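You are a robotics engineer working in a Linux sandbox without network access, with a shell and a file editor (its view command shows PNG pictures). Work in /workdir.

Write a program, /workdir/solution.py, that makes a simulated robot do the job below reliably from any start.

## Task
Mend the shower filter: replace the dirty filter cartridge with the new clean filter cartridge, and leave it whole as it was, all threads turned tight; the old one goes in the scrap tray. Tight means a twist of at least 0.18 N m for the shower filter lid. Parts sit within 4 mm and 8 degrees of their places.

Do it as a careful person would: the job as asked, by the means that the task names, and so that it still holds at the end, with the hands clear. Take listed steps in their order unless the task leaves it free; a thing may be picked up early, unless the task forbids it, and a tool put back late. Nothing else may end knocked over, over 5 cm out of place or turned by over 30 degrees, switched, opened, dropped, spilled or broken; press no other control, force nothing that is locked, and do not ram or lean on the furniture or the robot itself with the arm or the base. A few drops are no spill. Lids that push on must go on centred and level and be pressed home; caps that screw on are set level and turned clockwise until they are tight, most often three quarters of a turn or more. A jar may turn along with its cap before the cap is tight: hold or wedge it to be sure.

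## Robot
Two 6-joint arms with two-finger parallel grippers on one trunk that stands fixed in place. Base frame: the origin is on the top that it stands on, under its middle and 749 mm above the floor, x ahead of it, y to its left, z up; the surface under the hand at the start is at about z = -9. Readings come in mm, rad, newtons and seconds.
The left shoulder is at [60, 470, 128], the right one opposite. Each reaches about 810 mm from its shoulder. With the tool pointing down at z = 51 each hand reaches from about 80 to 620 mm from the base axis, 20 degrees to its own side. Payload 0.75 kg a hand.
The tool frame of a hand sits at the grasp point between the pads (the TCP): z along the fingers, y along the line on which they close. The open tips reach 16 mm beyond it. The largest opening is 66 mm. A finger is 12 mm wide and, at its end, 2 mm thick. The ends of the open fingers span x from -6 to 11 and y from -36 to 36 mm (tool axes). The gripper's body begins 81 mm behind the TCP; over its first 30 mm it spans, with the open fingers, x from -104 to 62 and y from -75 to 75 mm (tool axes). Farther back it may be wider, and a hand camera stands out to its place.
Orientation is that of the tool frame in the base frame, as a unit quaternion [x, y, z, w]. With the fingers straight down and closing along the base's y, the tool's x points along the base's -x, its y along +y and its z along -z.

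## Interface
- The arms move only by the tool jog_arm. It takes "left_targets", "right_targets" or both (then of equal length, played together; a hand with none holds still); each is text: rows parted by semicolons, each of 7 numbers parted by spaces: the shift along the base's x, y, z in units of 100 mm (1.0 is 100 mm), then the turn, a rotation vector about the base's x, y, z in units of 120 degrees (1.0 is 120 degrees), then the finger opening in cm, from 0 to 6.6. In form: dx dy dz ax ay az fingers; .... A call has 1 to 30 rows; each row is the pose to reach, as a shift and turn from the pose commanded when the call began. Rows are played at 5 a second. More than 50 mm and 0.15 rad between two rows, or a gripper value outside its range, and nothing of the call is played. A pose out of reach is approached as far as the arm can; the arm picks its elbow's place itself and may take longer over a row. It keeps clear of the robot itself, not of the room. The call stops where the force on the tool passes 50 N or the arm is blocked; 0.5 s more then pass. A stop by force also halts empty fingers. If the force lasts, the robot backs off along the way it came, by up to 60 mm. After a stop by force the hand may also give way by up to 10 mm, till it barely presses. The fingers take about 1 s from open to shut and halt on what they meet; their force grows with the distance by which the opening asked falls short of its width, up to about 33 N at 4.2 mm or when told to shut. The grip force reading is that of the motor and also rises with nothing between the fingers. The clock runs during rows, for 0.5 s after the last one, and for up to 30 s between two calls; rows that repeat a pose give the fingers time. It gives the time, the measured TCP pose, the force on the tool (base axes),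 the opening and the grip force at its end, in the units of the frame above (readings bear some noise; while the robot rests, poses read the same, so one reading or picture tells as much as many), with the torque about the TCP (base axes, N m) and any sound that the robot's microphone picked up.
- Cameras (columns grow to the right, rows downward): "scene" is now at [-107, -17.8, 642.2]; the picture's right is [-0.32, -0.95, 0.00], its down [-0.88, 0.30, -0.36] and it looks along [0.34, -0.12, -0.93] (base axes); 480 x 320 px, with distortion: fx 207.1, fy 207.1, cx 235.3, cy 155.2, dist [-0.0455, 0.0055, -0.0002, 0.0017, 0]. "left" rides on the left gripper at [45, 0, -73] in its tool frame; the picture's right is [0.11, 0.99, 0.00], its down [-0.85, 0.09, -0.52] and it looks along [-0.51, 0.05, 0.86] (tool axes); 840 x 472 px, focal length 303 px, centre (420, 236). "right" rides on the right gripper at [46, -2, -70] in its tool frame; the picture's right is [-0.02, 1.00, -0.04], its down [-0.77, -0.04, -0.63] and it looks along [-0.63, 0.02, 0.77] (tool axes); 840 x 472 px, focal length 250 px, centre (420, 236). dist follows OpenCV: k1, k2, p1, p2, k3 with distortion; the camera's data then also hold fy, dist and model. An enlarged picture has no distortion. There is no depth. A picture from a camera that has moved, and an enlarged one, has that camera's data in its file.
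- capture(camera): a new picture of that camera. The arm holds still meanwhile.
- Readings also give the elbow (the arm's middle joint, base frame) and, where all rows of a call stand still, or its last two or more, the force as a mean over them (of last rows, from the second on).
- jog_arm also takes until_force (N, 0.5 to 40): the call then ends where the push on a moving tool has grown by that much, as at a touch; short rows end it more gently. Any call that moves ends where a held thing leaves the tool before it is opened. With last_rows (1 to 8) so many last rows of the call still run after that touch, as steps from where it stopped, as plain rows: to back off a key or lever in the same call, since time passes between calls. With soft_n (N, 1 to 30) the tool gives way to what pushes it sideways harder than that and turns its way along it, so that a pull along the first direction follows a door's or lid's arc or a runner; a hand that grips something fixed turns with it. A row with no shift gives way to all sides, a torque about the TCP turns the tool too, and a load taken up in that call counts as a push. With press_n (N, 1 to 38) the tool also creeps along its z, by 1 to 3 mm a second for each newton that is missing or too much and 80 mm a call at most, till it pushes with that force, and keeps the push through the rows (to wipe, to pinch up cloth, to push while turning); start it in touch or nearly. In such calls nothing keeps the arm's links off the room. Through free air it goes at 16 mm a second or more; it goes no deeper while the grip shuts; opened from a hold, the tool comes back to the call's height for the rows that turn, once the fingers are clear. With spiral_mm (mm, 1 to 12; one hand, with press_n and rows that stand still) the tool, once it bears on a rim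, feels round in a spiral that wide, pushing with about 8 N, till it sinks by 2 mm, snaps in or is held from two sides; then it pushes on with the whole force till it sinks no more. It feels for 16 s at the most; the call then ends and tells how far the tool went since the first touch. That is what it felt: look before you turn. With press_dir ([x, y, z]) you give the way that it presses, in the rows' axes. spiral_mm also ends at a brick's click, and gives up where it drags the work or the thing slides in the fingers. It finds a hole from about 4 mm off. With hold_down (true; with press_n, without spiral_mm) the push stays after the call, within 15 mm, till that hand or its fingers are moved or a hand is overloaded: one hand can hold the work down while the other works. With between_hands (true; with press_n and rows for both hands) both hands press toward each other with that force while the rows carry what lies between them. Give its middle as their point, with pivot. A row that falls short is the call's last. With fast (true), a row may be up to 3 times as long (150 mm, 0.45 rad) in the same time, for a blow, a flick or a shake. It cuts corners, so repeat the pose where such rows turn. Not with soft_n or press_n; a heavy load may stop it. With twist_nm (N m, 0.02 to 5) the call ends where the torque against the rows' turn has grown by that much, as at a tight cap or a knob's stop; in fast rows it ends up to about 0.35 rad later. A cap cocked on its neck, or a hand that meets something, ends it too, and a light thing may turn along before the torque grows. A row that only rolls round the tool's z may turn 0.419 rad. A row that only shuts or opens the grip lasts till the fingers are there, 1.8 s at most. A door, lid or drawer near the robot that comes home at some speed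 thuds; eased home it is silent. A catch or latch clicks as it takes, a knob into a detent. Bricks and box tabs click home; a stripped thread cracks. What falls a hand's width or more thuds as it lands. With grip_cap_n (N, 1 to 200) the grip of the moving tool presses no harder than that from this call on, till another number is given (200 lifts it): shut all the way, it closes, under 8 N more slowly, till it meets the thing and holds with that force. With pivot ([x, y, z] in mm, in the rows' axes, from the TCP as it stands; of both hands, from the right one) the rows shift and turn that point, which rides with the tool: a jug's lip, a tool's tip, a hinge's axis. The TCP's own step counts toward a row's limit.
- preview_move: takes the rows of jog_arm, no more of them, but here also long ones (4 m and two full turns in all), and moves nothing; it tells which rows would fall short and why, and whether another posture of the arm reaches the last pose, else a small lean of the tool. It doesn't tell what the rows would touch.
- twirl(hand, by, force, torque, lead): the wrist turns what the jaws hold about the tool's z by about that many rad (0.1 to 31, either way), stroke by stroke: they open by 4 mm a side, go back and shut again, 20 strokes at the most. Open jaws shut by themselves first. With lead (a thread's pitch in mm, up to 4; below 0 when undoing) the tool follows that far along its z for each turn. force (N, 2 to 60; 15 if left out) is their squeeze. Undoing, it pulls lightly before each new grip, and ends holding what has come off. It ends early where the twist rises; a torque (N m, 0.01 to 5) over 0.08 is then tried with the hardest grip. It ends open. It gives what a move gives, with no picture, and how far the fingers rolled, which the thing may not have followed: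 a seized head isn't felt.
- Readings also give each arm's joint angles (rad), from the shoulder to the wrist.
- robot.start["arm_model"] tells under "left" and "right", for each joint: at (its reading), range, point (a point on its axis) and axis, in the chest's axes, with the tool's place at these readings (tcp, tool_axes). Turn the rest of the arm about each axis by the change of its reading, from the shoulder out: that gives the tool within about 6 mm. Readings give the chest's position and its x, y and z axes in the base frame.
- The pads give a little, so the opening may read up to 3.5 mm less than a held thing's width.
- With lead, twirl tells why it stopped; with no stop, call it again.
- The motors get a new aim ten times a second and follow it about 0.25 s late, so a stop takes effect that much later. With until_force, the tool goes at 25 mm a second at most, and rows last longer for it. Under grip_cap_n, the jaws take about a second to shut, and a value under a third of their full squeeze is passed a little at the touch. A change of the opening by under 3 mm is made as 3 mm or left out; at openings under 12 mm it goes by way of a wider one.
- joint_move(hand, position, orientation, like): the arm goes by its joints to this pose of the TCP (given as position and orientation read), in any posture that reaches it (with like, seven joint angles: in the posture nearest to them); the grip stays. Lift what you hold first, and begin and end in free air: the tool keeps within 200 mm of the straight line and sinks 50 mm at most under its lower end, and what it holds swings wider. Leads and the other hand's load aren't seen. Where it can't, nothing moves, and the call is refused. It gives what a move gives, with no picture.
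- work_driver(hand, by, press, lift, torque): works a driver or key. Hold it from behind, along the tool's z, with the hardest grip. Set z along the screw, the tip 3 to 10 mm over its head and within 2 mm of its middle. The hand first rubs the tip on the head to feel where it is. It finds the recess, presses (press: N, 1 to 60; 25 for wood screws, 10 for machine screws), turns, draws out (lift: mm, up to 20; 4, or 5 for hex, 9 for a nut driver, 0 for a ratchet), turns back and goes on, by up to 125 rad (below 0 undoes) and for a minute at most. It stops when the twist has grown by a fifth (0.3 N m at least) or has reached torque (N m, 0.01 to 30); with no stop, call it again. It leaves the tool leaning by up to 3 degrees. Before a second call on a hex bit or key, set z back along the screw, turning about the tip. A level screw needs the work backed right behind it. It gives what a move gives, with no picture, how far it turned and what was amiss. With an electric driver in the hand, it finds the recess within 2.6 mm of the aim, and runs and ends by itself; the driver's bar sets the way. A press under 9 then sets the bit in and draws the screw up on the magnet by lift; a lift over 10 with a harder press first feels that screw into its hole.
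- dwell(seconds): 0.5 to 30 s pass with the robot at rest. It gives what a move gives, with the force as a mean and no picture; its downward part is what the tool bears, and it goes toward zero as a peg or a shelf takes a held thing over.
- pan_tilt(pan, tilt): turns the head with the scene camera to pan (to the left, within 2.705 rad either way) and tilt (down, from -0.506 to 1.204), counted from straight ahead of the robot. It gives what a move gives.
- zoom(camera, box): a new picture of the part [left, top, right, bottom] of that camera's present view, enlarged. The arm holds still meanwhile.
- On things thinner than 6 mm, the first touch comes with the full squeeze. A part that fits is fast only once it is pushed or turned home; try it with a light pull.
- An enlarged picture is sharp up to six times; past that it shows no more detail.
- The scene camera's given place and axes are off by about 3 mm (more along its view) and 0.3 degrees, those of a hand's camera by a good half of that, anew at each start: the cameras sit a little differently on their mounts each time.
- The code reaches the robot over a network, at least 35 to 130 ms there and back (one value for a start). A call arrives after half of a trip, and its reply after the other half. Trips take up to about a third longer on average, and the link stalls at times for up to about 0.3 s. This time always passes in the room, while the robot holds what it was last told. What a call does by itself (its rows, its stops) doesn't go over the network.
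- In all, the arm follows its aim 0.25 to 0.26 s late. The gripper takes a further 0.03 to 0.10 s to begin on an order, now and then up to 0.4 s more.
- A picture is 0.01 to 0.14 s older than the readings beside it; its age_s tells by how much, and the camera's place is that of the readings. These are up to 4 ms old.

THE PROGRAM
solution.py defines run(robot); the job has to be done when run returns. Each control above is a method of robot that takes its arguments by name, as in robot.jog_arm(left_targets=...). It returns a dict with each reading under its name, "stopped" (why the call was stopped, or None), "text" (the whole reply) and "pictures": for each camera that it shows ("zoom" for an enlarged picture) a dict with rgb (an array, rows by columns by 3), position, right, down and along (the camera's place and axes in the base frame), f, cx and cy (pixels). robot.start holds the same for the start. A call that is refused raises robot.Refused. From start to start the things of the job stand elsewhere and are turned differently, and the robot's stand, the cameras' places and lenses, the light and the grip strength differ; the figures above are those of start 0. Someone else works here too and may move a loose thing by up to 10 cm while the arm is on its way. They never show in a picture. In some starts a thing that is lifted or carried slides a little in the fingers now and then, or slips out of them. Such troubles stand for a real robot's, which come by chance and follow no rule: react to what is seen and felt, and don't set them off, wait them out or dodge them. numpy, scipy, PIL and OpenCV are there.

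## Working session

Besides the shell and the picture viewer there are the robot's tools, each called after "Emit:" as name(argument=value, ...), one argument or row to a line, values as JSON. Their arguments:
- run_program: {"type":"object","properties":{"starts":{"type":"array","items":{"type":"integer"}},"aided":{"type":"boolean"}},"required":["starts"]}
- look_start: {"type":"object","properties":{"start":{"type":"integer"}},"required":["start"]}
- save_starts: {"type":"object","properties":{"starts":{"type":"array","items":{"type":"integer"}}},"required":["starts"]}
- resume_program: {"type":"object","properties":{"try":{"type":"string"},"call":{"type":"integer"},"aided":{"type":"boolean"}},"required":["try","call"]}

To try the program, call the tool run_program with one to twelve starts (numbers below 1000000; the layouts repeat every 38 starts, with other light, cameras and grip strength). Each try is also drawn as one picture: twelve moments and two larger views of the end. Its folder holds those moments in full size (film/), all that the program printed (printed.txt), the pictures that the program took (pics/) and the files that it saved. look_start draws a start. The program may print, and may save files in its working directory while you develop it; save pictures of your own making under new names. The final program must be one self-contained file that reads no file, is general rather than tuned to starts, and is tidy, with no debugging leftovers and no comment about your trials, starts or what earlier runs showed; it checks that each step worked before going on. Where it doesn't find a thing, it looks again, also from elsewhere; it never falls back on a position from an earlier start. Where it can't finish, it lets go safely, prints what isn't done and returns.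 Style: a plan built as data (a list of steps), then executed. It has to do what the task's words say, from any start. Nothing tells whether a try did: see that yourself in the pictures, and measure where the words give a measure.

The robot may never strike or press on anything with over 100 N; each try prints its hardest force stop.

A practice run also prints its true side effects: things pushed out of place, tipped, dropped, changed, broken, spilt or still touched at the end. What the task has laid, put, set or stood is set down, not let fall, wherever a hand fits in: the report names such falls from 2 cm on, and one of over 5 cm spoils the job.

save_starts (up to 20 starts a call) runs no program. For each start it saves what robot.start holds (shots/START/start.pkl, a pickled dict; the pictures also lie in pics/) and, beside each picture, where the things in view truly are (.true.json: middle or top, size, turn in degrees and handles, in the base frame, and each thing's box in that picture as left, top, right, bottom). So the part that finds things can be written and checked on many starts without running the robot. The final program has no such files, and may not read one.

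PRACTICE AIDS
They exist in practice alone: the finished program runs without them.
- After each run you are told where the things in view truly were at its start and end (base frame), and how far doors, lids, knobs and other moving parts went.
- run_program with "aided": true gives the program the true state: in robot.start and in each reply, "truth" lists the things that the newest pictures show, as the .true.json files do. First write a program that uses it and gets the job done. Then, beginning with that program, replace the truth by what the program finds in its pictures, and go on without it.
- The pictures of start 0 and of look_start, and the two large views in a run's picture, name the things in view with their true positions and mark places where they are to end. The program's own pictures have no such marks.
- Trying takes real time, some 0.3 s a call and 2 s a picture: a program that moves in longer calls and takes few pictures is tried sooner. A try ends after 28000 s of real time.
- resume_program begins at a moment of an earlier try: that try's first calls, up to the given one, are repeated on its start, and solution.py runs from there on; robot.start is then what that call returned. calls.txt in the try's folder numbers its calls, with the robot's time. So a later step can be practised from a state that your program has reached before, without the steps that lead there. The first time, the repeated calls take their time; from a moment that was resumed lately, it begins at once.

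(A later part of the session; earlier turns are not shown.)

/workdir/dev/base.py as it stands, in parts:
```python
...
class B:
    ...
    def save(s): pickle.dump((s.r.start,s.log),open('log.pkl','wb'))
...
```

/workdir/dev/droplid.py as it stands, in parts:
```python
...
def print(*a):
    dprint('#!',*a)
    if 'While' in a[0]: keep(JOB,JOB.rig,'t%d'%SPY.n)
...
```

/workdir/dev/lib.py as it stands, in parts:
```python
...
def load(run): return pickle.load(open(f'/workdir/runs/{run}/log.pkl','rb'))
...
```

```bash
cd /workdir && cat src/f_scene.py
```

```text
# --------------------------------------------------------------- the scene

ROBOT_BODY = [Solid.rod((0, 0, -20), (0, 0, 20), 57), Solid.rod((0, 0, 20), (-80, 0, 380), 28),
              *(Solid.box(BASE, (-120, 155), (sign * 365, sign * 575), (-20, 25)) for sign in (-1, 1)),
              *(Solid.rod((60, sign * 470, 25), (60, sign * 470, 165), 85) for sign in (-1, 1))]
CELL = 3.0
MAP = lattice(np.arange(-120, 520, CELL), np.arange(-480, 480, CELL))
WORKSPACE = lattice((-80, 480), (-400, 400))
TRAY_FLOOR, TRAY_RIM = 4.0, 32.0
LEAST_FIT, FAIR_FIT, SURE_FIT = 0.38, 0.48, 0.58
STRAY = 100.0   # how far a thing may have been moved


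def on_map(layer, points):
    """A layer over MAP, read at these points."""
    cells = (np.asarray(points)[..., 1::-1] - MAP[0, 0, 1::-1]) / CELL
    return sample(layer.astype(np.float32), cells[(None,) * (3 - cells.ndim)]).reshape(cells.shape[:-1])


def biggest_patch(mask, worth=True):
    labels = cv2.connectedComponents(mask.astype(np.uint8))[1]
    return mask & (labels == np.bincount(labels[mask & worth], minlength=1).argmax())


def broad_parts(mask, width):
    disc = cv2.getStructuringElement(cv2.MORPH_ELLIPSE, (int(width / CELL) | 1,) * 2)
    return cv2.morphologyEx(mask.astype(np.uint8), cv2.MORPH_OPEN, disc) > 0


@dataclass(eq=False)
class Part:
    """A part and its whereabouts: at a site, in the housing, lying, in a hand, or unknown."""
    name: str
    shape: Shape
    fitted: bool = False    # it sits in or on the housing
    raised: float = 0.0     # height of its foot over the table, at scale 1
    site: slice = None      # the calibration's site where it stands
    body: Body = None       # how it lies, or how it sits in the tool's frame
    hand: Arm = None
    last_seen: Body = None  # where it was before it was lost

    @property
    def known(self):
        return self.fitted or self.site is not None or self.body is not None

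    @property
    def zone(self):
        """Where it may be while it is lost."""
        body = self.last_seen
        return Solid.rod(body.middle - 500 * UP, body.middle + body.shape.height / 2 * UP, STRAY + body.radius)


class Scene:
    """What is where, as the cameras show it."""

    def __init__(self, rig):
        self.rig, self.calibration = rig, rig.calibration
        self.housing = Part("filter", CLOSED_FILTER)
        self.lid = Part("lid", LID, True, LID_SEAT)
        self.dirty = Part("dirty cartridge", CARTRIDGE, True, FLOOR_H)
        self.clean = Part("clean cartridge", CARTRIDGE)
        self.parts = (self.housing, self.clean, self.dirty, self.lid)
        self.inland = None      # over MAP: the distance to the end of the free table top
        self.tray = None
        self.boards = []

    def body(self, part):
        if not self.whole(part).known:
            raise Trouble(f"the {self.whole(part).name} has to be found again")
        if part.body is not None:
            return part.body.moved(part.hand.pose) if part.hand else part.body
        body = self.calibration.standing(part.shape, self.whole(part).site, part.raised)
        if part.shape is CLOSED_FILTER:
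            return replace(body, play=(self.lid.raised - LID_SEAT) * body.scale)
        return body

    def whole(self, part):
        return self.housing if part.fitted else part

    def note(self, part, fitted=False, raised=0.0, site=None, body=None, hand=None):
        """Record a part's new whereabouts."""
        part.fitted, part.raised, part.site, part.body, part.hand = fitted, raised, site, body, hand
        self.housing.shape = (CLOSED_FILTER if self.lid.fitted else
                              OPEN_FILTER if self.clean.fitted or self.dirty.fitted else EMPTY_HOUSING)

    def note_standing(self, part, foot):
        self.note(part, raised=TRAY_FLOOR * self.in_tray(foot), site=self.calibration.new_site(foot))

    def lose(self, part):
        part.last_seen = self.body(part)
        self.note(part)

    def in_tray(self, point, margin=0.0):
        return bool(self.tray and np.all(np.abs(self.tray.pose.inverse().apply(point))[:2]
                                         < self.tray.half[:2] - margin))

    def ground(self, point):
        """The point of the table or of the tray's floor under this one."""
        return np.r_[point[:2], self.calibration.table + TRAY_FLOOR * self.in_tray(point)]

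    def loose_parts(self):
        return [part for part in self.parts if part.known and not (part.fitted or part.hand)]

    def lost_parts(self):
        return [part for part in self.parts if not part.known]

    def solids(self, but=()):
        """Everything that stands on the table, bar the tray."""
        return ROBOT_BODY + self.boards + [solid for part in self.loose_parts() if part not in but
                                           for solid in self.body(part).solids()]

    def tray_walls(self):
        if self.tray is None:
            return []
        x, y, z = self.tray.half
        return [Solid.box(self.tray.pose, *spans, (-z, z)) for sign in (-1, 1)
                for spans in (((sign * x, sign * (x - 10)), (-y, y)), ((-x, x), (sign * y, sign * (y - 10))))]

    def view(self, camera, points, margin=0.0, of=None):
        """A new picture that knows what may hide the part it is taken of."""
        view = self.rig.picture(camera, points, margin)
        view.to_camera = self.calibration.camera_pose(view).inverse()
        solids = self.solids(but=(of,)) + (self.tray_walls() if of else [])
        for side, arm in self.rig.arms.items():
            solids += arm.solids()[len(LINK_BOXES):-1] if side == camera else arm.solids()
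        for part in self.parts:
            solids += self.body(part).solids() if part.hand and part is not of else []
        view.blockers = [solid.moved(view.to_camera) for solid in solids]
        return view

    def glance(self, camera, part, body, reach):
        """Look for the part some `reach` mm around this body. Gives the view and the fit, if it is a good one."""
        view = self.view(camera, [body.foot, body.top], body.radius + reach + 6, part)
        fit = view.search(body.moved(view.to_camera), reach)
        if fit and fit.quality < SURE_FIT:
            fit = best_fit([fit, view.search(fit.body, 4), view.search(body.moved(view.to_camera), reach + 14)])
        return view, fit if fit and fit.quality > LEAST_FIT else None

    def sight(self, camera, part, unmoved=False):
        """Look at a part near where it should be, and learn from it; tells whether it is there.
        A part known to be unmoved ties this sighting to the one before, which calibrates the more."""
        part, calibration = self.whole(part), self.calibration
        body = self.body(part)
        view, fit = self.glance(camera, part, body, min(60, 8 + 2.5 * calibration.doubt(self.rig.lens(camera), body)))
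        if fit is None:
            return False
        if part.body is not None:
            found = fit.body.moved(view.to_camera.inverse())
            if fit.quality < FAIR_FIT or degrees_between(found.axis, body.axis) > 20:
                return False
            part.body = found
            return True
        sighting = Sighting(camera, view.joints, view.read_pose, fit, part.site, part.raised)
        if not unmoved or calibration.surprise(sighting) > 5:
            sighting.site = calibration.new_site(body.foot)
            if calibration.surprise(sighting) > 9:
                return False
        part.site = sighting.site
        calibration.add(sighting)
        if part.shape is CLOSED_FILTER and fit.play_sd < 0.7:
            self.lid.raised = LID_SEAT + fit.body.play / fit.body.scale
        return True

    def expect(self, camera, part):
        if not self.sight(camera, part):
            self.lose(self.whole(part))
            raise Trouble(f"the {part.name} is not where it was")

    def check_grip(self, part):
        """Measure how a held part sits in the fingers."""
        arm, body = part.hand, self.body(part)
        if arm.width < 8:
            self.lose(part)
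            raise Trouble(f"the {part.name} has left the fingers")
        view = self.view(arm.side, [body.foot, body.top], body.radius + 25, part)
        to_camera = view.to_camera @ arm.pose
        fit = view.refit(part.body, to_camera)
        if fit and fit.quality > LEAST_FIT:
            part.body = fit.body.moved(to_camera.inverse())

    def contrast(self, view, height=0.0):
        """Over MAP: -1 where the bare table shows, 1 where something else does, 0 where nothing shows."""
        points = view.to_camera.apply(MAP + (self.calibration.table + height) * UP)
        shown = view.shows(points)
        colour = sample(cv2.GaussianBlur(view.rgb, (0, 0), 1.2), view.pixels(points)) + 4
        colour /= colour.sum(2, keepdims=True)
        if self.tray is None:
            table = shown & (np.abs(MAP[..., 0] - 90) < 90) & (np.abs(MAP[..., 1]) < 300)
        else:
            table = shown & (self.inland > 10) & (self.tray.distance(MAP) > 20)
        if table.sum() < 500:
            return np.zeros(shown.shape)
        bare = np.median(colour[table], 0)
        return shown * np.sign(np.linalg.norm(colour - bare, axis=2) - 0.02 - 0.17 * length(bare - 1 / 3))

    def map_table(self, view):
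        """Find the table's top, and a board that leans on it."""
        contrast = self.contrast(view)
        bare = biggest_patch(broad_parts(contrast < 0, 15))
        if not bare.any():
            raise Trouble("the table is not in sight")
        hull = cv2.convexHull(np.argwhere(bare.T).astype(np.int32))
        top = cv2.fillConvexPoly(np.zeros(bare.shape, np.uint8), hull, 1) > 0
        covered = broad_parts(contrast > 0, 80)
        labels = cv2.connectedComponents(covered.astype(np.uint8))[1]
        areas = np.bincount(labels[covered], minlength=1) * CELL ** 2
        outlying = covered & np.isin(labels, np.flatnonzero(areas > 3e4))
        outlying |= covered & np.isin(labels, labels[-1])
        board = biggest_patch(outlying, top)
        self.boards = []
        if broad_parts(board & top, 45).any():
            rim = MAP[board & (cv2.dilate(bare.astype(np.uint8), np.ones((5, 5))) > 0)]
            normals = np.array([heading(angle) for angle in np.radians(np.arange(360))])
            depths = rim @ normals.T - np.percentile(MAP[board][::7] @ normals.T, 2, axis=0)
            best = (np.abs(depths) < 8).sum(0).argmax()
            foot = rim[np.abs(depths[:, best]) < 8]
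            frame = Pose(foot.mean(0) + self.calibration.table * UP, about(2, math.radians(best)))
            ends = (foot - frame.p) @ frame.R[:, 1]
            leaning = Pose(frame.p, frame.R @ about(1, math.radians(28)))
            self.boards = [Solid.box(leaning, (-4, 170), (ends.min() - 40, ends.max() + 40), (0, 340))]
            top &= ~board
        self.inland = CELL * cv2.distanceTransform(np.pad(top, 1).astype(np.uint8), cv2.DIST_L2, 5)[1:-1, 1:-1]

    def find_tray(self, view):
        """Lay a rectangle on what is not bare table; tells whether the tray was seen."""
        signs = np.minimum(self.contrast(view), self.contrast(view, TRAY_RIM - 4)) * (self.inland > 0) - 0.1
        sizes = ([np.round(2 * self.tray.half[:2] / CELL).astype(int)] if self.tray else
                 [(a, b) for a in range(39, 64, 2) for b in range(33, a + 1, 2) if b > 0.7 * a])
        sheet = lattice(*[np.arange(-480, 480, CELL)] * 2)
        best = (-math.inf,)
        for yaw in np.radians(np.arange(0, 180, 4)):
            points = Pose(WORKSPACE.mean((0, 1)), about(2, yaw)).apply(sheet)
            turned = on_map(signs, points)
            for size in sizes:
                sums = cv2.boxFilter(turned, -1, (int(size[1]), int(size[0])), normalize=False)
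                if sums.max() > best[0]:
                    best = sums.max(), size, yaw, points.reshape(-1, 3)[sums.argmax()]
        score, size, yaw, middle = best
        if score < (0.3 if self.tray else 0.65) * size[0] * size[1]:
            return False
        level = (self.calibration.table + TRAY_RIM / 2) * UP
        self.tray = Solid(Pose(middle + level, about(2, yaw)), np.r_[np.array(size) * CELL, TRAY_RIM] / 2)
        return True

    def tray_has_moved(self, view):
        """Whether bare table shows where the tray stood."""
        inside = replace(self.tray, half=self.tray.half + 100 * UP).distance(MAP) < -5
        bare = np.minimum(self.contrast(view), self.contrast(view, TRAY_RIM - 4)) < 0
        return broad_parts(bare & inside, 9).sum() > 0.06 * inside.sum()

    def looks_dirty(self, view, body):
        """Whether a cartridge's pleats are brown."""
        facing = unit(np.cross(body.axis, np.cross(body.axis, body.middle))) * body.radius
        points = np.array([[body.at(height) + turn(swing * body.axis) @ facing for height in range(68, 86, 2)]
                           for swing in (-0.6, -0.3, 0, 0.3, 0.6)])
        red, green, blue = sample(view.rgb, view.pixels(points)).mean((0, 1))
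        return red > 1.3 * green and red > 1.6 * blue

    def find(self, camera, part, nearby=False):
        """Search the table, or only near where it was, for a part, standing or not; tells whether it was found."""
        def may_be_at(point):
            return self.is_vacant(point) and not (nearby and part.zone.distance(point[None])[0] > 30)

        self.note(part)
        was_aloft = part.last_seen and part.last_seen.foot[2] > self.calibration.table + FLOOR_H / 2
        if was_aloft and self.housing.site is not None and self.find_in_housing(camera, part):
            return True
        view = self.view(camera, WORKSPACE, of=part)
        standing = [body for body in self.standing_guesses(view, part.shape) if may_be_at(body.middle)]
        self.adopt(camera, part, standing[:3], FAIR_FIT)
        if not part.known and part is not self.housing:
            fallen = [self.fallen_guess(camera, part, place) for place in self.covered_places(view) if may_be_at(place)]
            self.adopt(camera, part, [body for body in fallen if may_be_at(body.middle)], SURE_FIT)
        return part.known

    def is_vacant(self, point):
        """Whether the point is over the table before the robot, with nothing known to be there."""
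        return (point[0] > -40 and on_map(self.inland, point) > 0
                and min(solid.distance(point[None])[0] for solid in self.solids()) > 8)

    def standing_guesses(self, view, shape):
        """Where on the table such a shape may stand, the likeliest first."""
        edges = view.edge_field(1.0 if view.camera == "scene" else 2.5)
        scales = [self.calibration.scale] if self.calibration.sightings else [0.92, 0.97, 1.03, 1.08]
        cells = MAP[::15, ::15][cv2.dilate(self.inland, np.ones((15, 15)))[::15, ::15] > 0]
        found = [view.scan_level(edges, [Body(shape, self.ground(cell), UP, scale) for scale in scales], 21, 3)
                 for cell in cells]
        bodies = []
        for _, body in sorted((pair for pair in found if pair[0] > 0.25), key=lambda pair: -pair[0]):
            if (view.shows(view.to_camera.apply(np.array([body.middle, body.top]))).any()
                    and all(length(body.foot - other.foot) > 10 for other in bodies)):
                bodies.append(body)
        return bodies

    def covered_places(self, view):
        """Points spread over whatever hides the table, at about the height of a fallen part's middle."""
        covered = (np.minimum(self.contrast(view), self.contrast(view, CARTRIDGE_R)) > 0) & (self.inland > 0)
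        depth, places = CELL * cv2.distanceTransform(covered.astype(np.uint8), cv2.DIST_L2, 5), []
        while depth.max() > 8 and len(places) < 20:
            places.append(MAP.reshape(-1, 3)[depth.argmax()])
            depth[np.linalg.norm(MAP - places[-1], axis=2) < 45] = 0
        return [self.ground(place) + CARTRIDGE_R * UP for place in places]

    def fallen_guess(self, camera, part, place):
        """Of the ways in which the part may lie near this place, the one that suits a close picture best."""
        def quality(body):
            fit = view.search(body.moved(view.to_camera), 8.0)
            return fit.quality if fit else 0.0

        view, is_lid = self.view(camera, place, part.shape.height, part), part is self.lid
        edges = view.edge_field(max(1.0, 0.8 * view.f / length(view.to_camera.apply(place))))
        axes = [unit(heading(angle) - slope * UP) for angle in np.radians(np.arange(0, 360 if is_lid else 180, 6))
                for slope in (LID_SLOPES if is_lid else [0.0])]
        bodies = [Body(part.shape, place, axis, self.calibration.scale).resting_on(self.ground(place)) for axis in axes]
        found = sorted((view.scan_level(edges, [body], 33, 1.5) for body in bodies), key=lambda pair: -pair[0])
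        return max((body for _, body in found[:6]), key=quality)

    def likeness(self, camera, part, body):
        """Take a close look at what may be the part."""
        view, fit = self.glance(camera, part, body, 8.0)
        if fit is None or part.shape is CARTRIDGE and self.looks_dirty(view, fit.body) != (part is self.dirty):
            return 0.0
        return fit.quality

    def adopt(self, camera, part, bodies, least):
        """Take the one of these bodies for the part that is most like it, if it is like it enough."""
        likeness = {body: self.likeness(camera, part, body) for body in bodies}
        body = max((body for body in bodies if likeness[body] > least), key=likeness.get, default=None)
        if body is None or body.axis[2] < 0.5:
            self.note(part, body=body)
        else:
            self.calibration.x[Calibration.SCALE] = body.scale
            self.note_standing(part, body.foot)
            if not self.sight(camera, part):
                self.note(part)

    def find_in_housing(self, camera, part):
        """Look whether the part sits in or on the housing, and note how."""
        if self.lid.fitted or part.shape is CARTRIDGE and self.housing.shape is not EMPTY_HOUSING:
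            return False
        housing = self.body(self.housing)
        seat = FLOOR_H if part.shape is CARTRIDGE else HOUSING_H - 4
        self.note(part, True, seat)
        view, fit = self.glance(camera, self.housing, self.body(self.housing), 8.0)
        self.note(part)
        view.blockers += [solid.moved(view.to_camera) for solid in housing.solids()]
        view.blockers.append(Solid.rod(housing.foot, housing.at(COLLAR_LOW), housing.radius).moved(view.to_camera))
        upper = view.search(replace(housing, shape=part.shape, foot=housing.at(seat)).moved(view.to_camera), 16)
        if upper is None or upper.quality < SURE_FIT:
            return False
        if fit and length(view.pixels(fit.body.top) - view.pixels(upper.body.top)) < 2 * view.f / fit.body.top[2]:
            self.note(part, True, (FLOOR_H if part.shape is CARTRIDGE else LID_SEAT) + fit.body.play / housing.scale)
        elif part is self.lid:
            self.note(part, body=upper.body.moved(view.to_camera.inverse()))
        return part.known

    def review(self):
        """Look whether things are where they were, and follow those that are not.
        Gives solids at the places that have changed."""
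        view, tray, changed = self.view("scene", WORKSPACE), self.tray, []
        if self.tray_has_moved(view) and self.find_tray(view) and self.tray.pose.gap(tray.pose)[0] > 8:
            changed += [tray, self.tray]
        arms = [solid for arm in self.rig.arms.values() for solid in arm.solids()]
        edges = view.edge_field(1.0)
        for part in self.loose_parts():
            view.blockers = [solid.moved(view.to_camera) for solid in arms + self.solids(but=(part,))]
            body = self.body(part)
            shown = view.shows(body.moved(view.to_camera).outline(ORIGIN)[0]).mean()
            if shown > 0.8 and view.scan_level(edges, [body], 4, 2)[0] < 0.3 and not self.sight("scene", part):
                changed += body.solids()
                self.lose(part)
                if self.find("scene", part, nearby=True):
                    changed += self.body(part).solids()
        return changed
```

```bash
cd /workdir && ls runs/065_start2026 && cat runs/065_start2026/printed.txt && ls runs/065_start2026/film && sed -n 90,150p runs/065_start2026/calls.txt | cut -c1-220
```

```text
calls.txt
film
film.png
pics
printed.txt
solution.py
While trying to unscrew the lid and stand it aside: the left arm was held up: stopped (left hand): the held thing left the tool; the commanded pose is now the measured one.
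While trying to unscrew the lid and stand it aside: the lid has left the fingers.
While trying to unscrew the lid and stand it aside: the filter is not to be seen.
While trying to unscrew the lid and stand it aside: the filter is not to be seen.
While trying to unscrew the lid and stand it aside: the filter is not to be seen.
While trying to unscrew the lid and stand it aside: the filter is not to be seen.
Done: the dirty cartridge is in the tray, the clean one is in the filter, and the lid is tight at 0.36 N m.
00_0s.png
01_22s.png
02_60s.png
03_86s.png
04_124s.png
05_160s.png
06_222s.png
07_277s.png
08_382s.png
09_476s.png
10_620s.png
11_671s.png
90 110.4 s joint_move
91 111.7 s joint_move
92 112.8 s joint_move
93 115.8 s joint_move
94 117.9 s joint_move
95 118.0 s zoom
96 120.2 s jog_arm
97 120.3 s zoom
98 121.8 s jog_arm
99 123.4 s jog_arm
100 124.3 s jog_arm
101 125.5 s jog_arm
102 126.4 s jog_arm
103 127.8 s jog_arm
104 130.3 s jog_arm
105 130.4 s zoom
106 133.9 s joint_move
107 134.9 s jog_arm
108 134.9 s zoom
109 136.0 s zoom
110 137.5 s zoom
111 140.8 s zoom
112 142.2 s jog_arm
113 143.9 s jog_arm
114 145.9 s jog_arm
115 146.9 s jog_arm
116 148.2 s jog_arm
117 150.2 s jog_arm
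118 151.3 s joint_move
119 152.5 s joint_move
120 153.8 s joint_move
121 155.0 s joint_move
122 156.3 s joint_move
123 157.7 s joint_move
124 159.6 s joint_move
125 161.0 s joint_move
126 162.4 s joint_move
127 163.3 s joint_move
128 163.3 s zoom
129 164.2 s zoom
130 165.2 s zoom
131 166.3 s zoom
132 167.2 s zoom
133 168.1 s zoom
134 169.1 s zoom
135 169.7 s zoom
136 170.8 s zoom
137 171.7 s zoom
138 172.6 s zoom
139 174.9 s joint_move
140 175.0 s zoom
141 177.7 s joint_move
142 177.7 s zoom
143 178.9 s zoom
144 179.8 s zoom
145 180.7 s zoom
146 183.1 s joint_move
147 183.2 s zoom
148 185.8 s joint_move
149 185.9 s zoom
150 187.1 s zoom
```

```bash
cd /workdir && cat src/e_arm.py
```

```text
# ---------------------------------------------------------------- the arms

WIDE_OPEN = 66.0
POSE_WEIGHT = np.array([1, 1, 1, 200, 200, 200.0])
FRICTION = np.radians([0.33, 0.46, 0.45, 0.17, 0.15, 0.27])     # how far a joint trails its aim
LINK_BOXES = (                          # (link, spans along its x, y, z); link 6 is the tool
    (1, (-25, 80), (-52, 52), (0, 220)),
    (1, (-25, 80), (-52, 52), (220, 325)),
    (2, (-25, 200), (-52, 52), (-24, 24)),
    (3, (0, 115), (-42, 42), (-47, 25)),
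    (6, (-36, 24), (-30, 30), (-220, -100)),
    (6, (-27, 27), (-75, 75), (-102, -70)),
    (6, (-58, -27), (-25, 25), (-136, -100)),
    (6, (-110, -58), (-25, 25), (-136, -90)))
CAMERA_BOX = ((27, 62), (-9, 9), (-92, -70))
FINGER_SLICES = ((8.5, 5, 16, 4), (12, 12, 4, -12), (17, 22, -12, -30), (25, 33, -30, -70))   # half width, depth, z


def sag(joints):
    """How far gravity draws the soft joints from their aims."""
    frames = link_frames("right", np.r_[0, joints[1:]])
    upper, fore = (frames[2].p - frames[1].p)[0] / 300, (frames[4].p - frames[2].p)[0] / 300
    hand = frames[6].R[:, 2]
    moment = np.cross(hand, -UP)
    return np.radians([0, 0.1 + 0.5 * upper + 0.31 * fore + 0.06 * hand[0], 0.1 + 0.79 * fore + 0.16 * hand[0],
                       0.75 * moment @ frames[3].R[:, 0], 0.1 * moment @ frames[4].R[:, 1], 0])


def joint_steps(side, joints, pose):
    """The small joint changes that take the tool to a nearby pose."""
    slopes, here = jacobian(side, joints) * POSE_WEIGHT[:, None], forward(side, joints)
    miss = np.r_[pose.p - here.p, turn_vector(pose.R @ here.R.T)] * POSE_WEIGHT
    return np.linalg.solve(slopes.T @ slopes + 100 * np.eye(6), slopes.T @ miss)


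class Arm:
    """One arm, moved by true (calibrated) poses."""

    def __init__(self, rig, side):
        self.rig, self.side = rig, side
        self.opening = WIDE_OPEN
        self.signs = np.array([-1, 1, 1, -1, 1, -1]) if side == "left" else 1
        self.take(rig.robot.start)
        self.aim = forward(side, self.joints)   # the pose last commanded
        self.trim = np.zeros(6)                 # learnt: the lead that the joints need besides friction and sag
        self.blocked_at = []                    # postures in which it has met something on its way

    def take(self, readings):
        def read(name):
            return np.array(readings[f"{self.side}_{name}"], float)
        joints = read("joint angles")[[0, 1, 3, 4, 5, 6]] * self.signs
        self.joints = joints + joint_steps(self.side, joints, Pose(read("position"), forward(self.side, joints).R))
        self.width = float(read("gripper_width"))
        self.twist = abs(read("wrist_torque") @ self.pose.R[:, 2])

    @property
    def pose(self):
        return self.pose_at(self.joints)

    def pose_at(self, joints):
        return self.rig.calibration.frames(self.side, joints)[-1]

    def solve(self, pose, near=None):
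        return self.rig.calibration.solve(self.side, pose, near)

    def solids(self, joints=None, opening=None):
        """Boxes round the arm: its root first, the camera last."""
        frames = self.rig.calibration.frames(self.side, self.joints if joints is None else joints)
        gap = (self.width if opening is None else opening) / 2
        return ([Solid.box(frames[link], *spans) for link, *spans in LINK_BOXES]
                + [Solid.box(frames[6], (PAD[0] - half, PAD[0] + half), (sign * gap, sign * (gap + depth)), span)
                   for half, depth, *span in FINGER_SLICES for sign in (-1, 1)]
                + [Solid.box(frames[6], *CAMERA_BOX)])

    def sweep(self, pose, distance):
        """The arm's solids at this pose and drawn back from it, with the fingers wide open."""
        postures = (self.solve(pose.backed(back)) for back in (0, distance))
        return [solid for joints in postures if joints is not None for solid in self.solids(joints, WIDE_OPEN)]

    def order(self, aim, control, **arguments):
        reply = self.rig.call(control, **arguments)
        hindrance = reply["stopped"] or next((key for key in reply if "out of reach" in key), None)
        self.aim = forward(self.side, self.joints) if hindrance else aim
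        if hindrance:
            if control == "joint_move" and "held thing" not in hindrance:
                self.blocked_at.append(self.joints)
            raise Trouble(f"the {self.side} arm was held up: {hindrance}")

    def play(self, aims):
        """Command these poses, one a row."""
        for first in range(0, len(aims), 30):
            rows = aims[first:first + 30]
            numbers = [(*(aim.p - self.aim.p) / 100, *np.degrees(turn_vector(aim.R @ self.aim.R.T)) / 120,
                        self.opening / 10) for aim in rows]
            text = ";".join(" ".join(f"{v:.6f}" for v in row) for row in numbers)
            self.order(rows[-1], "jog_arm", **{f"{self.side}_targets": text})

    def aim_for(self, joints, slack):
        return forward(self.side, joints + slack - sag(joints) + self.trim)

    def retrim(self, slack):
        """Learn from where a move through free air has ended."""
        lead = joint_steps(self.side, self.joints, self.aim) + sag(self.joints) - self.trim
        excess = lead - np.where(np.abs(slack) < FRICTION, np.clip(lead, -FRICTION, FRICTION), slack)
        self.trim = np.clip(self.trim + 0.35 * np.clip(excess, -0.012, 0.012), -0.015, 0.015)

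    def glide(self, joints):
        """Go to a posture by the joints."""
        slack = np.clip(8 * (joints - self.joints), -FRICTION, FRICTION)
        aim = self.aim_for(joints, slack)
        self.order(aim, "joint_move", hand=self.side, position=aim.p.tolist(),
                   orientation=Rotation.from_matrix(aim.R).as_quat().tolist(),
                   like=np.insert(joints * self.signs, 2, 0).tolist())
        self.retrim(slack)

    def follow(self, path, touching=False):
        """Go through joint angles, one set a row, leading each joint by its friction and sag."""
        previous, slack, aims = self.joints, np.zeros(6), []
        moves = np.abs(np.array(path) - previous).max(0) > 0.001
        for joints in path:
            slack = np.clip(slack + 8 * (joints - previous) * moves, -FRICTION, FRICTION)
            aims.append(self.aim_for(joints, slack))
            previous = joints
        self.play(aims + aims[-1:])
        if not touching:
            self.retrim(slack)

    def line(self, goal, step=10.0, touching=False):
        start, path = self.pose, [self.joints]
        distance, angle = start.gap(goal)
        count = max(1, math.ceil(distance / step), math.ceil(angle / 0.1))
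        for share in np.arange(1, count + 1) / count:
            path.append(self.solve(start.toward(goal, share), path[-1]))
            if path[-1] is None:
                raise Trouble(f"the {self.side} arm cannot reach that far")
        self.follow(path[1:], touching)

    def settle(self, goal, within=1.0, point=PAD, height_within=1.5):
        """Go to a nearby pose, and creep on until this point of the tool is in its place."""
        for attempt in range(8):
            miss, leeway = self.pose.apply(point) - goal.apply(point), 1 + 0.1 * attempt
            if (length(miss[:2]) < within * leeway and abs(miss[2]) < height_within * leeway
                    and self.pose.gap(goal)[1] < 0.012 * leeway):
                return
            self.line(goal, step=6.0)
        if self.pose.gap(goal)[0] > 4 * max(within, height_within):
            raise Trouble(f"the {self.side} hand does not come to its place")

    def bear(self, shift=ORIGIN):
        """Lean on what the hand touches as if to move by this shift; with none, ease off."""
        self.line(self.pose.shifted(shift), step=4.0, touching=True)

    def roll(self, angle, rise=0.0):
        """Roll the hand about its own axis."""
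        count = max(1, math.ceil(abs(angle) / 0.4))
        self.play([Pose(self.aim.p + share * rise * UP, self.aim.R @ about(2, share * angle))
                   for share in np.arange(1, count + 1) / count])

    def fingers(self, opening):
        if opening != self.opening:
            self.opening = opening
            self.play([self.aim] * 3)


class Rig:
    """The robot with its arms, its cameras and their calibration."""

    def __init__(self, robot):
        self.robot = robot
        self.calibration = Calibration()
        self.arms = {side: Arm(self, side) for side in SIDES}
        self.lenses = {name: View(picture, name) for name, picture in robot.start["pictures"].items()}
        self.mounts = {side: forward(side, arm.joints).inverse() @ self.lenses[side].read_pose
                       for side, arm in self.arms.items()}

    def call(self, control, **arguments):
        try:
            reply = getattr(self.robot, control)(**arguments)
        except self.robot.Refused as refusal:
            raise Refusal(f"the robot refused {control}: {refusal}") from refusal
        if "left_position" in reply:
            for arm in self.arms.values():
                arm.take(reply)
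        return reply

    def turn_head(self, pan, tilt):
        self.call("pan_tilt", pan=pan, tilt=tilt)
        self.lenses["scene"] = View(self.call("capture", camera="scene")["pictures"]["scene"], "scene")

    def lens(self, camera):
        """The camera's full view as it stands now (its picture is an old one)."""
        lens = self.lenses[camera]
        if camera != "scene":
            lens.joints = self.arms[camera].joints
            lens.read_pose = forward(camera, lens.joints) @ self.mounts[camera]
        return lens

    def picture(self, camera, points, margin=0.0):
        """A new picture, enlarged on these points and `margin` mm around them."""
        lens = self.lens(camera)
        seen = self.calibration.camera_pose(lens).inverse().apply(np.reshape(points, (-1, 3)))
        pixels, border = lens.pixels(seen), margin * lens.f / np.maximum(seen[:, 2:], 30)
        low, high = np.clip([(pixels - border).min(0), (pixels + border).max(0)], 0, lens.size)
        finest = max(1 / 6, lens.f / max(seen[:, 2].mean(), 30) / 3.5)
        half = lens.size / 2 * min(1.0, max(finest, *((high - low) / lens.size)))
        middle = np.clip((low + high) / 2, half, lens.size - half)
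        if camera != "scene" and half[0] > 0.45 * lens.size[0]:
            picture = self.call("capture", camera=camera)["pictures"][camera]
        else:
            box = [int(v) for v in (*middle - half, *middle + half)]
            picture = self.call("zoom", camera=camera, box=box)["pictures"]["zoom"]
        return View(picture, camera, lens.joints)
```

```bash
cd /workdir && ls runs/065_start2026/pics | head -100 | tr '\n' ' '; sed -n 55,90p runs/065_start2026/calls.txt | tr '\n' ';'
```

```text
000_left.json 000_left.png 000_right.json 000_right.png 000_scene.json 000_scene.png 004_scene.json 004_scene.png 005_zoom.json 005_zoom.png 006_zoom.json 006_zoom.png 007_zoom.json 007_zoom.png 008_zoom.json 008_zoom.png 009_zoom.json 009_zoom.png 011_zoom.json 011_zoom.png 012_zoom.json 012_zoom.png 013_zoom.json 013_zoom.png 014_zoom.json 014_zoom.png 015_zoom.json 015_zoom.png 016_zoom.json 016_zoom.png 017_zoom.json 017_zoom.png 022_zoom.json 022_zoom.png 023_zoom.json 023_zoom.png 027_zoom.json 027_zoom.png 028_zoom.json 028_zoom.png 034_zoom.json 034_zoom.png 035_zoom.json 035_zoom.png 042_zoom.json 042_zoom.png 043_zoom.json 043_zoom.png 047_zoom.json 047_zoom.png 048_zoom.json 048_zoom.png 060_zoom.json 060_zoom.png 061_zoom.json 061_zoom.png 065_zoom.json 065_zoom.png 066_zoom.json 066_zoom.png 070_zoom.json 070_zoom.png 071_zoom.json 071_zoom.png 075_zoom.json 075_zoom.png 076_zoom.json 076_zoom.png 080_zoom.json 080_zoom.png 081_zoom.json 081_zoom.png 089_zoom.json 089_zoom.png 092_zoom.json 092_zoom.png 094_zoom.json 094_zoom.png 095_zoom.json 095_zoom.png 099_right.json 099_right.png 104_right.json 104_right.png 113_zoom.json 113_zoom.png 115_zoom.json 115_zoom.png 124_zoom.json 124_zoom.png 128_zoom.json 128_zoom.png 129_zoom.json 129_zoom.png 130_zoom.json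 130_zoom.png 131_zoom.json 131_zoom.png 151_zoom.json 151_zoom.png 55 64.1 s joint_move;56 64.2 s zoom;57 65.0 s zoom;58 68.0 s joint_move;59 69.3 s joint_move;60 69.4 s zoom;61 70.3 s zoom;62 72.9 s joint_move;63 74.3 s joint_move;64 74.4 s zoom;65 75.2 s zoom;66 78.6 s joint_move;67 80.6 s joint_move;68 80.7 s zoom;69 81.5 s zoom;70 83.4 s joint_move;71 84.6 s joint_move;72 86.0 s joint_move;73 87.5 s joint_move;74 89.2 s joint_move;75 90.8 s joint_move;76 90.9 s zoom;77 93.6 s joint_move;78 93.7 s zoom;79 95.3 s joint_move;80 95.3 s zoom;81 96.2 s zoom;82 99.0 s jog_arm;83 100.0 s jog_arm;84 100.0 s capture;85 103.3 s jog_arm;86 104.7 s jog_arm;87 105.6 s jog_arm;88 105.7 s capture;89 108.2 s jog_arm;90 110.4 s joint_move;
```

View /workdir/runs/065_start2026/film.png

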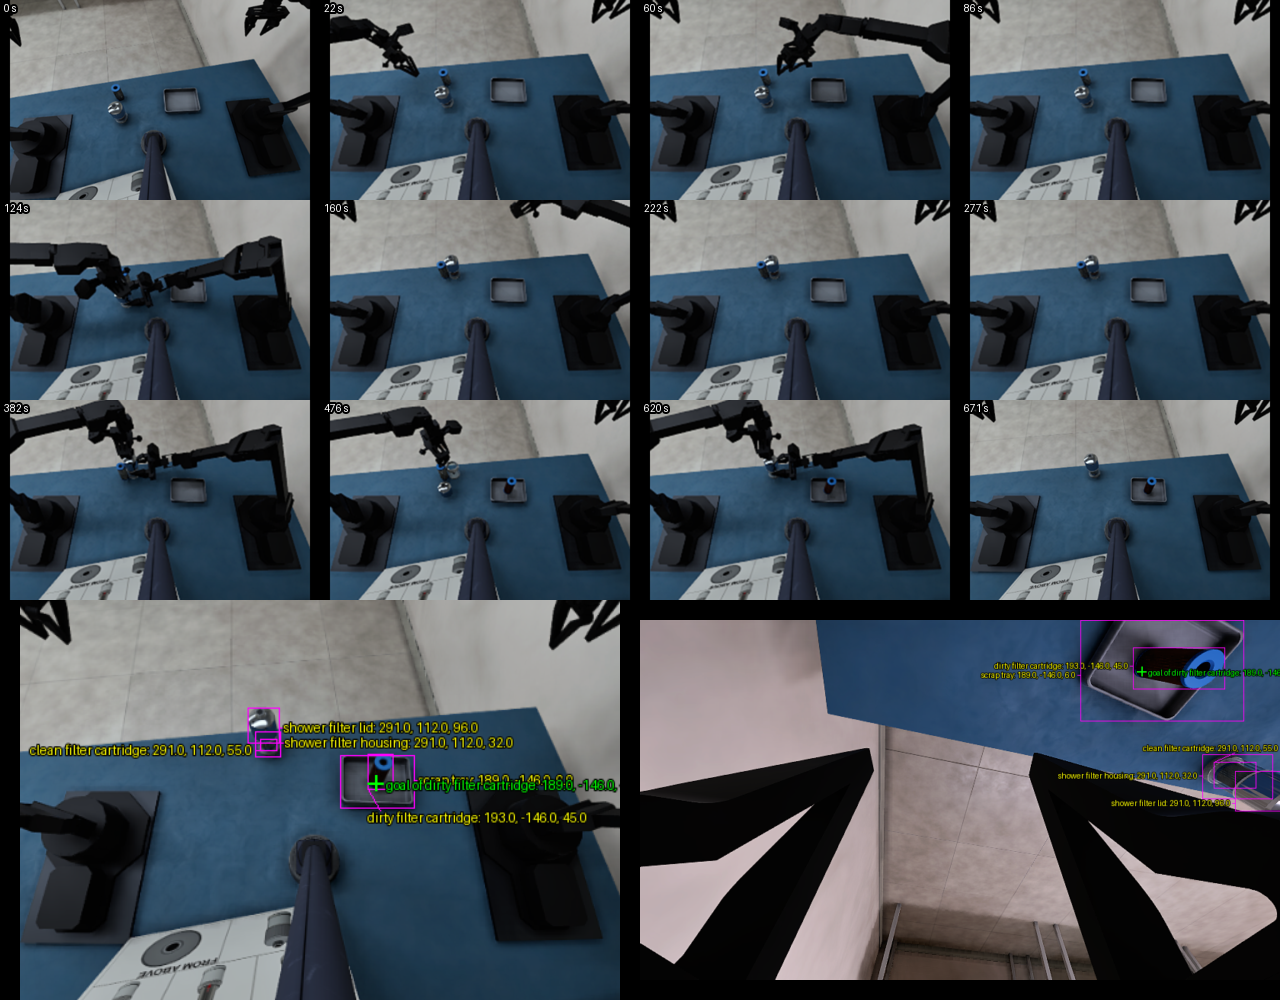

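```bash
cd /workdir && python3 - <<'E'
from PIL import Image
import json
d='runs/065_start2026/pics/'
names=['104_right','113_zoom','115_zoom','124_zoom','128_zoom','129_zoom','130_zoom','131_zoom','151_zoom']
W=Image.new('RGB',(1680,945))
for i,n in enumerate(names):
    im=Image.open(d+n+'.png').convert('RGB'); 
    j=json.load(open(d+n+'.json')); print(n, im.size, {k:j[k] for k in j if k in('position','along','camera','t')})
    im.thumbnail((560,315)); W.paste(im,(i%3*560,i//3*315))
W.save('/tmp/m.png')
E
```

```text
104_right (840, 472) {'position': [167.2, 53.6, 17.9], 'along': [-0.2746, 0.9, 0.3387]}
113_zoom (840, 472) {'position': [163.6, 99.6, 254.6], 'along': [-0.3564, 0.355, -0.8643]}
115_zoom (840, 472) {'position': [167.3, 100.0, 227.4], 'along': [-0.3503, 0.3601, -0.8647]}
124_zoom (840, 472) {'position': [167.3, 169.7, 252.6], 'along': [-0.3865, -0.2846, -0.8773]}
128_zoom (480, 320) {'position': [-104.1, 0.0, 642.1], 'along': [0.3616, 0.0001, -0.9323]}
129_zoom (480, 320) {'position': [-104.1, 0.0, 642.1], 'along': [0.3616, 0.0001, -0.9323]}
130_zoom (480, 320) {'position': [-104.1, 0.0, 642.1], 'along': [0.3616, 0.0001, -0.9323]}
131_zoom (480, 320) {'position': [-104.1, 0.0, 642.1], 'along': [0.3616, 0.0001, -0.9323]}
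151_zoom (480, 320) {'position': [-104.1, 0.0, 642.1], 'along': [0.3617, 0.0001, -0.9323]}
```

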